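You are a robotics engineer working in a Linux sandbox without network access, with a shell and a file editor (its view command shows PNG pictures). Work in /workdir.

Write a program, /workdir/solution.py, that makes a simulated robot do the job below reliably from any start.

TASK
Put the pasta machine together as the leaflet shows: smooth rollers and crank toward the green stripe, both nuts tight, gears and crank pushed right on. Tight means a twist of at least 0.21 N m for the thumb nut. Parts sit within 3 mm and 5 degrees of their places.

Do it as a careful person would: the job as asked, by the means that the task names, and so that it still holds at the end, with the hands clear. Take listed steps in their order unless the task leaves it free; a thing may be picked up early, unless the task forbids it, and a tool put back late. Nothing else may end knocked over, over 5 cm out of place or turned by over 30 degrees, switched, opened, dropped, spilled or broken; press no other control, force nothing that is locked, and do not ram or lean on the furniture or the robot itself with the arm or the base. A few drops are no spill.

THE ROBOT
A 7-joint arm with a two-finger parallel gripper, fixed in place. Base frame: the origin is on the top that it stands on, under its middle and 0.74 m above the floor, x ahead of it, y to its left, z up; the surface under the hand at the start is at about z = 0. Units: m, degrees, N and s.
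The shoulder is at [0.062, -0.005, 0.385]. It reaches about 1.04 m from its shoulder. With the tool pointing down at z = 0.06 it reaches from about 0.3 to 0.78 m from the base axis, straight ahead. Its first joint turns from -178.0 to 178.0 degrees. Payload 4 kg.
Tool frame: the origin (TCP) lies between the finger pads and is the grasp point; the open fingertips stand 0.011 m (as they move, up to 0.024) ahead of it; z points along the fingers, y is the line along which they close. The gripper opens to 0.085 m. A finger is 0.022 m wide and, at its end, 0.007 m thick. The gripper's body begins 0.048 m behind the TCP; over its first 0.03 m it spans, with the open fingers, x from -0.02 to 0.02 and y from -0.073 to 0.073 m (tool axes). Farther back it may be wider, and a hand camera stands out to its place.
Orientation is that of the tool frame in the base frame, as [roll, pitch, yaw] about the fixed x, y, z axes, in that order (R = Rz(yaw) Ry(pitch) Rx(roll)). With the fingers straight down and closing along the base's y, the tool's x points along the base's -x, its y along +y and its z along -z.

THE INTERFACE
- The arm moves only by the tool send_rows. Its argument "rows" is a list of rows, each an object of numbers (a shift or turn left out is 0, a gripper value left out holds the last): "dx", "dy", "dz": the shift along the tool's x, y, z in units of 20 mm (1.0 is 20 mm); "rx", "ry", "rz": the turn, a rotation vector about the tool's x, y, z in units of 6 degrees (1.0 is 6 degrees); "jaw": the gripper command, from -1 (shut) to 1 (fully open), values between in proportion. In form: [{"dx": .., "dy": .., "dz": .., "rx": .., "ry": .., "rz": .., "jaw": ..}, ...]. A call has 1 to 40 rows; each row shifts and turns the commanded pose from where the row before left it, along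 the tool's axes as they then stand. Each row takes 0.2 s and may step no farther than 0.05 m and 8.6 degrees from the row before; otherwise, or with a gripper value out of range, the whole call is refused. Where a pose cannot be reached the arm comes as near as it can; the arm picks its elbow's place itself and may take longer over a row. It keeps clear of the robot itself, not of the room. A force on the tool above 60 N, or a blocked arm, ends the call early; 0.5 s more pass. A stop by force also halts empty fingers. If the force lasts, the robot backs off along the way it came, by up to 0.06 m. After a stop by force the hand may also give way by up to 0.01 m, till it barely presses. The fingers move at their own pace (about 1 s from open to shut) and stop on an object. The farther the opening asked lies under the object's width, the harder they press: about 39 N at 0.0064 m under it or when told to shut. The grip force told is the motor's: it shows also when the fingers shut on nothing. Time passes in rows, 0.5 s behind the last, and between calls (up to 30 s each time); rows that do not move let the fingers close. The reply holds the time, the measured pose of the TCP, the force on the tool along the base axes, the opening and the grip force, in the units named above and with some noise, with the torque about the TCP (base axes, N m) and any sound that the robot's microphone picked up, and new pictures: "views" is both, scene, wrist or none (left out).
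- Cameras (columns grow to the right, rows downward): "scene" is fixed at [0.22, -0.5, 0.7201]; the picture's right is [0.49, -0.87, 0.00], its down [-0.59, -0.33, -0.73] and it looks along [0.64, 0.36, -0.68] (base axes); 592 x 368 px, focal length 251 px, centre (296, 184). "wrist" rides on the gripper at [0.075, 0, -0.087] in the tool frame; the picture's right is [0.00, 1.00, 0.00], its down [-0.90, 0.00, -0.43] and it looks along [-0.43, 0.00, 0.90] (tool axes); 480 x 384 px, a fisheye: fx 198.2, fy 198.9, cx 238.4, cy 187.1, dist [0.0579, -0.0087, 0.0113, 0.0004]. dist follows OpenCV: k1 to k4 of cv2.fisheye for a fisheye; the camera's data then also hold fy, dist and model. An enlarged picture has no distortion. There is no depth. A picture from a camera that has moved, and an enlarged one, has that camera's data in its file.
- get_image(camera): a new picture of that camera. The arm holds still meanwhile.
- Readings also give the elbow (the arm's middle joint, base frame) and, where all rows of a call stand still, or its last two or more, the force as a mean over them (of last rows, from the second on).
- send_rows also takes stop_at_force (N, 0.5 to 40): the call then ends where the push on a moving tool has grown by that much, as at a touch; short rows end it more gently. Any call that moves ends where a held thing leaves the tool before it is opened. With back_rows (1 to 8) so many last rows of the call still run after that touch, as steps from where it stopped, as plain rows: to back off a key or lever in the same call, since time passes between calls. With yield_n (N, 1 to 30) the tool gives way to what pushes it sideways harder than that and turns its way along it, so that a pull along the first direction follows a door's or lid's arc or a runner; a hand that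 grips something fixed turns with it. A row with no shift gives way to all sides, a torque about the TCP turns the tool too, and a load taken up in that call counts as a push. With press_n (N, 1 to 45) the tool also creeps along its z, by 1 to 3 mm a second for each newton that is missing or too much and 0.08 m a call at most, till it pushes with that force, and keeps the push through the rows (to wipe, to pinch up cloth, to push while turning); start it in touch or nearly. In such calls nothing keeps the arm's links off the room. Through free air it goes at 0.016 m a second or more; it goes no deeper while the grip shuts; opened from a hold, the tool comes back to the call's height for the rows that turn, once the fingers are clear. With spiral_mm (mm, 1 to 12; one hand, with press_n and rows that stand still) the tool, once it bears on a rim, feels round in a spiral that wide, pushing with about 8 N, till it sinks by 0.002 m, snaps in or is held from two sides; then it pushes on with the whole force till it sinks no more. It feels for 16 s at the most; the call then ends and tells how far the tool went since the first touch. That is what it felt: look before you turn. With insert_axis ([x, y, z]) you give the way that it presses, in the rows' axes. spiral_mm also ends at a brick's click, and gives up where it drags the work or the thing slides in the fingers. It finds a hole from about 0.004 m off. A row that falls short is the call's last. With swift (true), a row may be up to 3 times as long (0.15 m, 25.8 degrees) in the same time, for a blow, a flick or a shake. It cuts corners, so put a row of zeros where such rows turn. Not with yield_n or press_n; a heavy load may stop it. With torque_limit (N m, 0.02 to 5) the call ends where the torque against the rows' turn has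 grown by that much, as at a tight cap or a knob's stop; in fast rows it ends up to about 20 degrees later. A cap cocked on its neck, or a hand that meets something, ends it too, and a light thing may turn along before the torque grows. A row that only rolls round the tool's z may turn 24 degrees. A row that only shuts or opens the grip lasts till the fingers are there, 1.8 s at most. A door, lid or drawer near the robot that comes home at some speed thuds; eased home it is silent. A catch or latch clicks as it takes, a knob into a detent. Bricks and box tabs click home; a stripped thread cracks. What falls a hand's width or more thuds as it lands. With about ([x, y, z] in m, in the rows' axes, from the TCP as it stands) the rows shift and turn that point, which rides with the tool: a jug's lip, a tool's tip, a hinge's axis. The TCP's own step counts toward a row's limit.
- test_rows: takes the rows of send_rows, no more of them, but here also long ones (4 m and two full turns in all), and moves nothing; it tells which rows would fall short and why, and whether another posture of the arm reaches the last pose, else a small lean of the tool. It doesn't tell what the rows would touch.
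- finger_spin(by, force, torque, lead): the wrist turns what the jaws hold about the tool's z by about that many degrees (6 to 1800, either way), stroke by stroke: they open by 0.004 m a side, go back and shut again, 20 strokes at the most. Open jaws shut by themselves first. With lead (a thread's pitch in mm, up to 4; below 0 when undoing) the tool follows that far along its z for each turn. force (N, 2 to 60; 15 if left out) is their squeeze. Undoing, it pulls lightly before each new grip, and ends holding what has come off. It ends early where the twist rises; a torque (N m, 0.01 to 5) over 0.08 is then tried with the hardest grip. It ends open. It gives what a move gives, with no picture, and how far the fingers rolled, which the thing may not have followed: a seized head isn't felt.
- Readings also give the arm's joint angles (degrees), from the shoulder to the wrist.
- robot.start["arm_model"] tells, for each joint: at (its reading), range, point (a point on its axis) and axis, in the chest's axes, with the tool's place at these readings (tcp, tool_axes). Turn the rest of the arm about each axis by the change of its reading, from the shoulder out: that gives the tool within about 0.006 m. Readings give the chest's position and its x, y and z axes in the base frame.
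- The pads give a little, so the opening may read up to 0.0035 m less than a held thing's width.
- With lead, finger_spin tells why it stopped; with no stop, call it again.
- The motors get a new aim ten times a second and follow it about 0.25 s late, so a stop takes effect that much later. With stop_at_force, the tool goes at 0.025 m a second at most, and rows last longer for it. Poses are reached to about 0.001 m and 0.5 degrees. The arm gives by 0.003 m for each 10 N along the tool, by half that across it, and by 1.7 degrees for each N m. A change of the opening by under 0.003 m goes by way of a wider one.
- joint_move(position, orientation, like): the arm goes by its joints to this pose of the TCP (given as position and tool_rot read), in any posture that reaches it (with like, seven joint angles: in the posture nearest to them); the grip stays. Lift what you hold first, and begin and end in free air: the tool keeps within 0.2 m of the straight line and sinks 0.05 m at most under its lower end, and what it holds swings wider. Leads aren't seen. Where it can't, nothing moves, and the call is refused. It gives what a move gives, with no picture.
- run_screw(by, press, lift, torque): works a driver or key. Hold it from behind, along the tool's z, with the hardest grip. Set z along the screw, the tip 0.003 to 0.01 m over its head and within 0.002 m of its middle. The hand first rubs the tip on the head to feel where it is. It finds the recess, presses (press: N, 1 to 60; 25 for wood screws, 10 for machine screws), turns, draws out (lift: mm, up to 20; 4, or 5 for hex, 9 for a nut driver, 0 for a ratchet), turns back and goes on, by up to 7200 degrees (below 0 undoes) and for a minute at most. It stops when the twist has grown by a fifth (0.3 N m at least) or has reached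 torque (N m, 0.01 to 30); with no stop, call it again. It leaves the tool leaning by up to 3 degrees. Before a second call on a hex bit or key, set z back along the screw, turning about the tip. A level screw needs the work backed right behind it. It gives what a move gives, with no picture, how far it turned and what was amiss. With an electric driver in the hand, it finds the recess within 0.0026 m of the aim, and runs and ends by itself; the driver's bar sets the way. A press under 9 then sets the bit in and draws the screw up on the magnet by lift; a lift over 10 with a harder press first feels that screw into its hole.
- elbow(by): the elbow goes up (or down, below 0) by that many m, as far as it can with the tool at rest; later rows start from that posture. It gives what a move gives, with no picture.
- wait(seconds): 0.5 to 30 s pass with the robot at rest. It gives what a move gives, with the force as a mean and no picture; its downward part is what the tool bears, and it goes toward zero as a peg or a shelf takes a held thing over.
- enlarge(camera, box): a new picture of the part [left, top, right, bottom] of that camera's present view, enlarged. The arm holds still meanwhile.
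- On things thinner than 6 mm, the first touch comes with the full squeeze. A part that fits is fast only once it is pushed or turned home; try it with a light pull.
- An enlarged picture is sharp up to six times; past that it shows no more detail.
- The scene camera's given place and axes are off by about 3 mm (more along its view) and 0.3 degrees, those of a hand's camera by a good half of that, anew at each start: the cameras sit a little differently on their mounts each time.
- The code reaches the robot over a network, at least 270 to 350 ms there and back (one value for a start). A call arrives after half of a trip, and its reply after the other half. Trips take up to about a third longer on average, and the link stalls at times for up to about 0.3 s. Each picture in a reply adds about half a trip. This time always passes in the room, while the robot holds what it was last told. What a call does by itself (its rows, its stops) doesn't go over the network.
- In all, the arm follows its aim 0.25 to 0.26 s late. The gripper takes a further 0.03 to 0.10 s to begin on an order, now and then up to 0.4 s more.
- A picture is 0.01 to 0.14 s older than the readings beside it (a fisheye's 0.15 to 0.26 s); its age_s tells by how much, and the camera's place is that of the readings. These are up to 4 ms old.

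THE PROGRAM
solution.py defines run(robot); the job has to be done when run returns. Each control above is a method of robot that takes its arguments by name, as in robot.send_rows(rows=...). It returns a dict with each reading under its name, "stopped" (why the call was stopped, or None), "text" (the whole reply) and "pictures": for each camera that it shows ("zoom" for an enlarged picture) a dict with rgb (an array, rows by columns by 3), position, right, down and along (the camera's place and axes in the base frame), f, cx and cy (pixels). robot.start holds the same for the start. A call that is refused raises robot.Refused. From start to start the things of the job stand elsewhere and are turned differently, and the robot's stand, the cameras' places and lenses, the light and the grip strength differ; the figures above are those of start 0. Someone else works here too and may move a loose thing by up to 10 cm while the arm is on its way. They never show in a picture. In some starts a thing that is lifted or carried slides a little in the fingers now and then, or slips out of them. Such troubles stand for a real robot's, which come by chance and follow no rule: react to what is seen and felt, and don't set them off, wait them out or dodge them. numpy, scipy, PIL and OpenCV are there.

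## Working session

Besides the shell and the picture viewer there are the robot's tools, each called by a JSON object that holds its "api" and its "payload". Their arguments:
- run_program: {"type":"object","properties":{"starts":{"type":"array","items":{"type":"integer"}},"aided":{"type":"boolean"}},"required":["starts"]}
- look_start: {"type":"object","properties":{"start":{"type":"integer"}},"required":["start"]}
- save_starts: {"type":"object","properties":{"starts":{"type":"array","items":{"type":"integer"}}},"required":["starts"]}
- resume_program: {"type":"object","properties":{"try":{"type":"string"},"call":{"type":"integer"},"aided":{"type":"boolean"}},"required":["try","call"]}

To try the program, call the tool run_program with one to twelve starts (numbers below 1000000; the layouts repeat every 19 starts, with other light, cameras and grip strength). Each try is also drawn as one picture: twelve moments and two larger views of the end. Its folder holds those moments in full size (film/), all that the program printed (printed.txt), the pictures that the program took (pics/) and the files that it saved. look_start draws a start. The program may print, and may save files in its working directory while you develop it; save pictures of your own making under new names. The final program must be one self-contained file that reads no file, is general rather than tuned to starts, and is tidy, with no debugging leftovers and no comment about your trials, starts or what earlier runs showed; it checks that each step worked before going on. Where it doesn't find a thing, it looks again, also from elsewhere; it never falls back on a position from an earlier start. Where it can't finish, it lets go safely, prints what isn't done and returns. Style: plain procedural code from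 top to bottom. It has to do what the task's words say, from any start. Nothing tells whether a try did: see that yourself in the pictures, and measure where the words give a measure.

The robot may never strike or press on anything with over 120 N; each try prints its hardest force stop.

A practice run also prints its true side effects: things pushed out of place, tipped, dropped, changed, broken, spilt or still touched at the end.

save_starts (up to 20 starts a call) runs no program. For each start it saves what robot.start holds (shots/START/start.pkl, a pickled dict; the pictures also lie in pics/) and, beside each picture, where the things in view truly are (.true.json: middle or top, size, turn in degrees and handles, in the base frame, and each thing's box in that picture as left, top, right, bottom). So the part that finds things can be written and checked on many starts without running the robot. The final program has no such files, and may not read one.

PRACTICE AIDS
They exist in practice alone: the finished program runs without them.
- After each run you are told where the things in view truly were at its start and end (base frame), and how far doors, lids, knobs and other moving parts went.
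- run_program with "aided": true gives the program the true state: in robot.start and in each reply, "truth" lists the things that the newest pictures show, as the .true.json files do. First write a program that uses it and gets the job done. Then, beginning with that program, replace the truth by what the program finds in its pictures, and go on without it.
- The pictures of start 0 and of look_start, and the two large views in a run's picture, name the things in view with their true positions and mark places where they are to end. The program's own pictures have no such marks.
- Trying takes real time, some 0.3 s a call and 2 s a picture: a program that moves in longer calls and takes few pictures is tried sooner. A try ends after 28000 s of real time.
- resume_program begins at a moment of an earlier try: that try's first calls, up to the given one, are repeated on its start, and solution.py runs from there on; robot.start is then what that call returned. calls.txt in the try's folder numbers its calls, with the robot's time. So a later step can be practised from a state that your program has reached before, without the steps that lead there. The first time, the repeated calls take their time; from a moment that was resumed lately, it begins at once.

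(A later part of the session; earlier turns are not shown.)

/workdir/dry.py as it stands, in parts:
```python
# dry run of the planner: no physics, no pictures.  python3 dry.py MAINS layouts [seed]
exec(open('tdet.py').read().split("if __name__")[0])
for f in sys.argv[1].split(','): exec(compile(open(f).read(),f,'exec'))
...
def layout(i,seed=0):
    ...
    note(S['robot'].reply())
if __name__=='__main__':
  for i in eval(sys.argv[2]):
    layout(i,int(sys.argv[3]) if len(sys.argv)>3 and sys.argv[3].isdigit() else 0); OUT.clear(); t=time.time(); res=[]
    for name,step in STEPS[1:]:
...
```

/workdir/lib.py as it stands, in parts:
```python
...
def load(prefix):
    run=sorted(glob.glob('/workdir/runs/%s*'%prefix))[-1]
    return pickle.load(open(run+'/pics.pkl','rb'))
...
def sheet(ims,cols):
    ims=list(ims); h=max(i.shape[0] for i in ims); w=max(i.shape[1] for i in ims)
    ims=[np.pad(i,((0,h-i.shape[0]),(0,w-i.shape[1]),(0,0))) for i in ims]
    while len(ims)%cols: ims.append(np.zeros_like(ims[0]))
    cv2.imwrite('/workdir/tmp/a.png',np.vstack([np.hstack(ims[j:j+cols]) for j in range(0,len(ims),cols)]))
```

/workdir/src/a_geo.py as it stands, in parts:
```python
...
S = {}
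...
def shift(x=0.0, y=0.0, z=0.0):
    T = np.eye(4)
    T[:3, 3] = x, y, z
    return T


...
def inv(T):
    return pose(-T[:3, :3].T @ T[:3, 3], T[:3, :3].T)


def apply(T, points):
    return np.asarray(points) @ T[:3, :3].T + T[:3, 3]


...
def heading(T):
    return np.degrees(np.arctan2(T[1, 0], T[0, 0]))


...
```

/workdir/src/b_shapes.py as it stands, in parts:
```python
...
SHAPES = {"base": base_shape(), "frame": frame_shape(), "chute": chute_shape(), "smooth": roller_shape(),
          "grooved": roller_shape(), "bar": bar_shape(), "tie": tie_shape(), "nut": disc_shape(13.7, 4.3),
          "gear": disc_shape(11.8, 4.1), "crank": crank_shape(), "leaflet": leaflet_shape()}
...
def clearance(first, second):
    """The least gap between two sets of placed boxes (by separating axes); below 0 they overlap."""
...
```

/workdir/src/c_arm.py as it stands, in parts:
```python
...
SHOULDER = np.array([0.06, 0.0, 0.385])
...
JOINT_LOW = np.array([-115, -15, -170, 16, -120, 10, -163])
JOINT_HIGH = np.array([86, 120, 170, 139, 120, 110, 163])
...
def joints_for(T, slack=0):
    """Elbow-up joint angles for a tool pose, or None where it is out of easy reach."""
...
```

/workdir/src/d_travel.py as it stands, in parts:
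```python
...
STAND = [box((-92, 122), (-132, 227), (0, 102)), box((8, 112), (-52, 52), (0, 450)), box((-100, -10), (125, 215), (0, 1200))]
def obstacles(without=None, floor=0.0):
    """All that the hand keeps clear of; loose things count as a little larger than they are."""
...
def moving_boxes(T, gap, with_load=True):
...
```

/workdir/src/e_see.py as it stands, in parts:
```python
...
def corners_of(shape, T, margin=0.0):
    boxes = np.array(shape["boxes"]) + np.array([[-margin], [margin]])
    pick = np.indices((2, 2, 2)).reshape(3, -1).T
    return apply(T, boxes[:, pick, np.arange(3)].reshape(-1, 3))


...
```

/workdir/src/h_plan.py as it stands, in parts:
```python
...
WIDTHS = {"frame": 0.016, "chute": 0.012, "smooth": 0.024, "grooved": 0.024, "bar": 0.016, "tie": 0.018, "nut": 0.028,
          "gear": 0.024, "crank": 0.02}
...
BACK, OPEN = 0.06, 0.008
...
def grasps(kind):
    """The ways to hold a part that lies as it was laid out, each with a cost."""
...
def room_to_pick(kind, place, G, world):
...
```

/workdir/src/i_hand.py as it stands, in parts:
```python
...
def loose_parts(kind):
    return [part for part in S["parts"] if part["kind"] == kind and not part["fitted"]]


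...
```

```bash
cd /workdir && cat > draw.py <<'EOF'
import sys
ids=eval(sys.argv[1]); sys.argv=['x','m1.py']
exec(open('dry.py').read().split("if __name__")[0] if 0 else open('dry.py').read().replace("if __name__=='__main__':\n  for i in eval","if 0:\n  for i in eval"))
COL={'frame':(0,0,220),'chute':(150,150,150),'smooth':(220,220,120),'grooved':(0,180,220),'bar':(30,30,30),'tie':(220,0,220),'nut':(0,140,255),'gear':(0,160,0),'crank':(255,0,0),'base':(80,80,80),'leaflet':(200,200,200)}
def pic(i,k=0.36):
    im=np.full((int(720*k),int(1240*k),3),255,np.uint8); Mi=inv(S['machine'])
    def px(p): p=apply(Mi,p); return np.round(np.c_[(p[:,0]*1000+620)*k,(440-p[:,1]*1000)*k]).astype(np.int32)
    for p in S['parts']:
        for b in SHAPES[p['kind']]['boxes'][:1 if p['kind']=='leaflet' else None]:
            cv2.fillConvexPoly(im,cv2.convexHull(px(corners_of({'boxes':[b]},p['pose']))),COL[p['kind']])
    for b in STAND: cv2.polylines(im,[cv2.convexHull(px(corners_of({'boxes':[b]},np.eye(4))))],True,(0,0,0))
    for r in (0.25,0.7): cv2.circle(im,tuple(int(v) for v in px(SHOULDER[None])[0]),int(r*1000*k),(180,180,255))
    cv2.putText(im,str(i),(5,15),0,0.6,(0,0,0),2); im[-1]=0; im[:,-1]=0
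    return im
ims=[]
for i in ids: layout(i); ims.append(pic(i))
sheet(ims,4)
EOF
python3 draw.py "range(19)"
```

```text
(no output)
```

View /workdir/tmp/a.png

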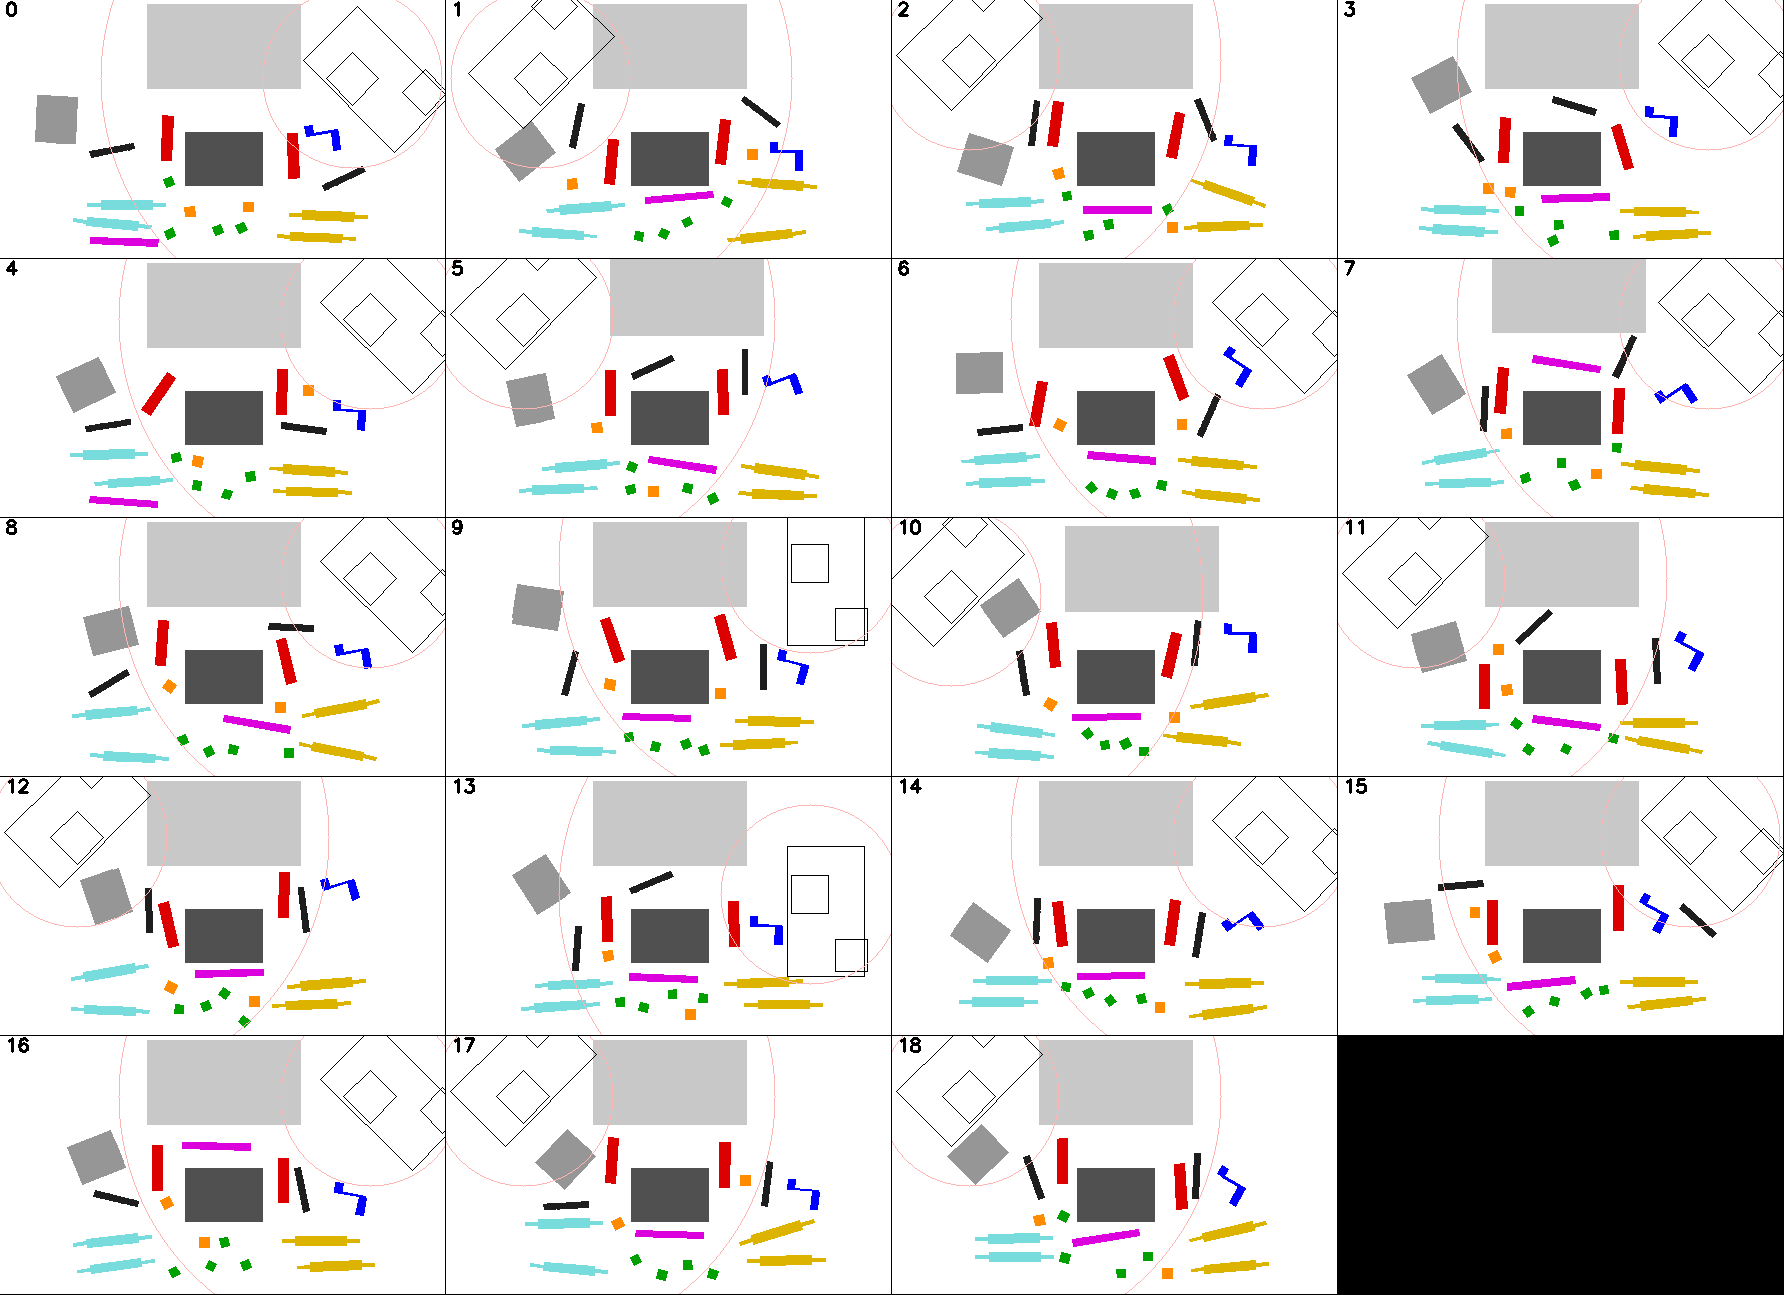

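```bash
cd /workdir && cat > dl.py <<'EOF'
import sys
_a=sys.argv; sys.argv=['x',_a[1] if len(_a)>1 and _a[1].endswith('.py') else 'm1.py']
exec(open('dry.py').read().replace("if __name__=='__main__':\n  for i in eval","if 0:\n  for i in eval"))
sys.argv=_a
EOF
cat > t8.py <<'EOF'
exec(open('dl.py').read())
st=pickle.load(open('shots/0/start.pkl','rb'))
print([j['range'] for j in st['arm_model']['joints']] if 'joints' in st['arm_model'] else st['arm_model'])
for i in range(19):
    layout(i); s='%2d'%i
    for k in ('chute','crank','smooth','grooved','bar','frame'):
        ps=loose_parts(k); p=max(ps,key=lambda p:np.linalg.norm(p['pose'][:2,3]-SHOULDER[:2]))
        v=p['pose'][:2,3]-SHOULDER[:2]; a=(heading(p['pose'])-np.degrees(np.arctan2(v[1],v[0]))+180)%360-180
        if k in('bar','frame'): a+=90
        if k!='crank': a=(a+90)%180-90
        s+=' | %s d%3.0f a%4.0f'%(k[:5],1000*np.linalg.norm(v),a)
    print(s)
EOF
python3 t8.py
```

```text
{'at': [27.1, 17.24, -16.22, 101.82, 5.39, 61.7, 134.82], 'range': [[-175.0, 175.0], [-126.0, 126.0], [-175.0, 175.0], [2.0, 145.0], [-175.0, 175.0], [-117.0, 117.0], [-175.0, 175.0]], 'point': [[0.06, 0.0, -0.1283], [0.0624, -0.0048, 0.0], [0.1209, 0.0179, 0.201], [0.1721, 0.051, 0.4024], [0.2971, 0.1859, 0.3041], [0.3627, 0.2522, 0.2539], [0.3626, 0.2523, 0.0864]], 'axis': [[0.0, 0.0, 1.0], [-0.4556, 0.8902, 0.0], [-0.2638, -0.135, -0.9551], [-0.6749, 0.7333, 0.0828], [-0.6205, -0.6246, 0.4741], [-0.7094, 0.7048, 0.0], [0.0, 0.0, 1.0]], 'slides': [False, False, False, False, False, False, False], 'tcp': [0.3626, 0.2523, -0.0556], 'tool_axes': [[-1.0, -0.0001, 0.0], [-0.0001, 1.0, 0.0], [0.0, 0.0, -1.0]]}
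 0 | chute d830 a  79 | crank d179 a  51 | smoot d780 a -36 | groov d453 a -79 | bar d696 a  -6 | frame d541 a  70
 1 | chute d206 a -40 | crank d672 a -75 | smoot d433 a  80 | groov d765 a  41 | bar d617 a -28 | frame d535 a -77
 2 | chute d277 a  62 | crank d751 a -78 | smoot d484 a  76 | groov d843 a  35 | bar d678 a -54 | frame d610 a -81
 3 | chute d744 a  23 | crank d208 a  49 | smoot d839 a -37 | groov d493 a -75 | bar d704 a -72 | frame d609 a  66
 4 | chute d810 a  12 | crank d242 a  19 | smoot d817 a -26 | groov d504 a -72 | bar d785 a -13 | frame d623 a  36
 5 | chute d224 a   7 | crank d692 a -56 | smoot d481 a  80 | groov d858 a  32 | bar d633 a -77 | frame d591 a -68
 6 | chute d799 a -10 | crank d115 a  14 | smoot d845 a -30 | groov d503 a -83 | bar d789 a -17 | frame d664 a  59
 7 | chute d776 a -71 | crank d247 a  69 | smoot d814 a -33 | groov d489 a -82 | bar d669 a  66 | frame d606 a  66
 8 | chute d735 a   3 | crank d204 a  36 | smoot d832 a -39 | groov d488 a  90 | bar d783 a   9 | frame d605 a  69
 9 | chute d767 a -17 | crank d253 a   2 | smoot d832 a -40 | groov d521 a -72 | bar d733 a  50 | frame d590 a  88
10 | chute d168 a  46 | crank d773 a -85 | smoot d472 a  65 | groov d826 a  29 | bar d693 a -84 | frame d634 a -88
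11 | chute d201 a  87 | crank d759 a-108 | smoot d495 a  64 | groov d831 a  24 | bar d709 a -69 | frame d641 a -60
12 | chute d182 a  -9 | crank d696 a -63 | smoot d488 a  77 | groov d803 a  35 | bar d660 a -65 | frame d597 a -76
13 | chute d747 a -55 | crank d168 a  68 | smoot d760 a -20 | groov d315 a -77 | bar d664 a  73 | frame d568 a  85
14 | chute d826 a -55 | crank d254 a  60 | smoot d864 a -32 | groov d492 a -72 | bar d668 a  68 | frame d611 a  74
15 | chute d814 a -12 | crank d198 a   8 | smoot d800 a -33 | groov d464 a -76 | bar d652 a  -7 | frame d598 a  67
16 | chute d779 a   9 | crank d255 a  10 | smoot d849 a -26 | groov d480 a -77 | bar d760 a -36 | frame d623 a  72
17 | chute d211 a -77 | crank d781 a -78 | smoot d494 a  70 | groov d861 a  33 | bar d721 a -77 | frame d591 a -72
18 | chute d162 a -55 | crank d738 a-106 | smoot d462 a  74 | groov d866 a  38 | bar d669 a -73 | frame d639 a -64
```

```bash
cd /workdir && cat > t9.py <<'EOF'
exec(open('dl.py').read())
from collections import Counter
JOINT_HIGH[3]=142; JOINT_HIGH[5]=114
def why(kind,place,G,world):
    T=place@G
    way_in=[T,T@shift(z=-0.015),T@shift(z=-0.035),T@shift(z=-BACK),shift(z=0.03)@T]
    for U in way_in:
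        if joints_for(U) is None:
            q=joints_for(U,90)
            return 'ik' if q is None else 'j'+''.join(str(k+1) for k in range(7) if not JOINT_LOW[k]<q[k]<JOINT_HIGH[k])
    for U in way_in:
        mb=moving_boxes(U,WIDTHS[kind]+OPEN,False)
        if clearance(mb,world)<0.001:
            for j in range(len(world[0])):
                for i in range(len(mb[0])):
                    if clearance(tuple(a[i:i+1] for a in mb),tuple(a[j:j+1] for a in world))<0.001: return 'h%d-w%d'%(i,j)
    return 'ok' if room_to_pick(kind,place,G,world)>=0.001 else 'own'
for i in range(19):
    layout(i)
    S['parts']=[p for p in S['parts'] if p['kind']!='frame']
    for k in('chute','crank'):
        p=loose_parts(k)[0]
        if np.linalg.norm(p['pose'][:2,3]-SHOULDER[:2])<0.3:
            print(i,k,Counter(why(k,p['pose'],G,obstacles(p)) for c,G in grasps(k)).most_common())
EOF
python3 t9.py
```

```text
0 crank [('ik', 18), ('j45', 14), ('j7', 9), ('j4', 9), ('h0-w0', 8), ('h4-w0', 5), ('j67', 1), ('j6', 1), ('own', 1)]
1 chute [('ik', 50), ('j7', 20), ('ok', 20), ('j45', 6), ('j46', 6), ('j4', 4), ('j6', 3), ('j67', 1)]
2 chute [('j7', 34), ('ok', 34), ('j4', 16), ('j45', 12), ('j56', 8), ('j5', 4), ('j6', 2)]
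3 crank [('ik', 16), ('j45', 12), ('h0-w0', 10), ('j7', 8), ('j4', 8), ('h4-w0', 5), ('j56', 3), ('j6', 2), ('j567', 1), ('own', 1)]
4 crank [('ik', 24), ('h0-w0', 11), ('j7', 10), ('j45', 9), ('h4-w0', 6), ('j5', 2), ('j67', 1), ('j457', 1), ('j6', 1), ('own', 1)]
5 chute [('ik', 50), ('j7', 22), ('ok', 22), ('j457', 3), ('j45', 3), ('j4567', 2), ('j456', 2), ('j67', 2), ('j6', 2), ('j467', 1), ('j46', 1)]
6 crank [('ik', 34), ('j7', 7), ('h0-w0', 7), ('j145', 5), ('j46', 4), ('h4-w0', 4), ('j456', 2), ('j45', 1), ('j457', 1), ('j1457', 1)]
7 crank [('h0-w0', 21), ('j7', 13), ('j45', 12), ('h4-w0', 7), ('j6', 4), ('ik', 4), ('j4', 4), ('own', 1)]
8 crank [('ik', 22), ('j45', 13), ('h0-w0', 10), ('j7', 8), ('h4-w0', 5), ('j56', 2), ('j6', 2), ('j4', 2), ('j457', 1), ('own', 1)]
9 crank [('ik', 24), ('h0-w0', 10), ('j7', 10), ('h4-w0', 7), ('j5', 5), ('j457', 2), ('j45', 2), ('j57', 1), ('j67', 1), ('j1457', 1), ('j145', 1), ('j6', 1), ('own', 1)]
10 chute [('ik', 54), ('j7', 17), ('j4', 14), ('h12-w10', 5), ('j456', 4), ('h12-w9', 3), ('j45', 2), ('j46', 2), ('h12-w11', 2), ('h11-w9', 2), ('h11-w8', 2), ('ok', 1), ('h11-w10', 1), ('h12-w13', 1)]
11 chute [('j45', 32), ('j4', 28), ('j7', 26), ('ok', 24)]
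12 chute [('ik', 58), ('j7', 20), ('ok', 20), ('j46', 4), ('j456', 4), ('j45', 1), ('j457', 1), ('j67', 1), ('j6', 1)]
13 crank [('ik', 16), ('j45', 12), ('j4', 10), ('j7', 10), ('h0-w0', 10), ('h4-w0', 6), ('j456', 2)]
14 crank [('h0-w0', 19), ('j45', 12), ('j7', 12), ('ik', 6), ('h4-w0', 6), ('j6', 4), ('j4', 4), ('j5', 2), ('own', 1)]
15 crank [('ik', 30), ('j7', 9), ('h0-w0', 9), ('h4-w0', 5), ('j6', 4), ('j45', 3), ('j457', 3), ('j56', 2), ('own', 1)]
16 crank [('ik', 24), ('h0-w0', 11), ('j7', 9), ('h4-w0', 7), ('j5', 5), ('j457', 3), ('j45', 3), ('j57', 1), ('j67', 1), ('j6', 1), ('own', 1)]
17 chute [('j45', 34), ('j7', 26), ('j4', 23), ('ok', 17), ('h11-w8', 7), ('j46', 2), ('h12-w10', 1)]
18 chute [('ik', 54), ('j4', 20), ('j7', 16), ('ok', 16), ('j45', 2), ('j456', 2)]
```

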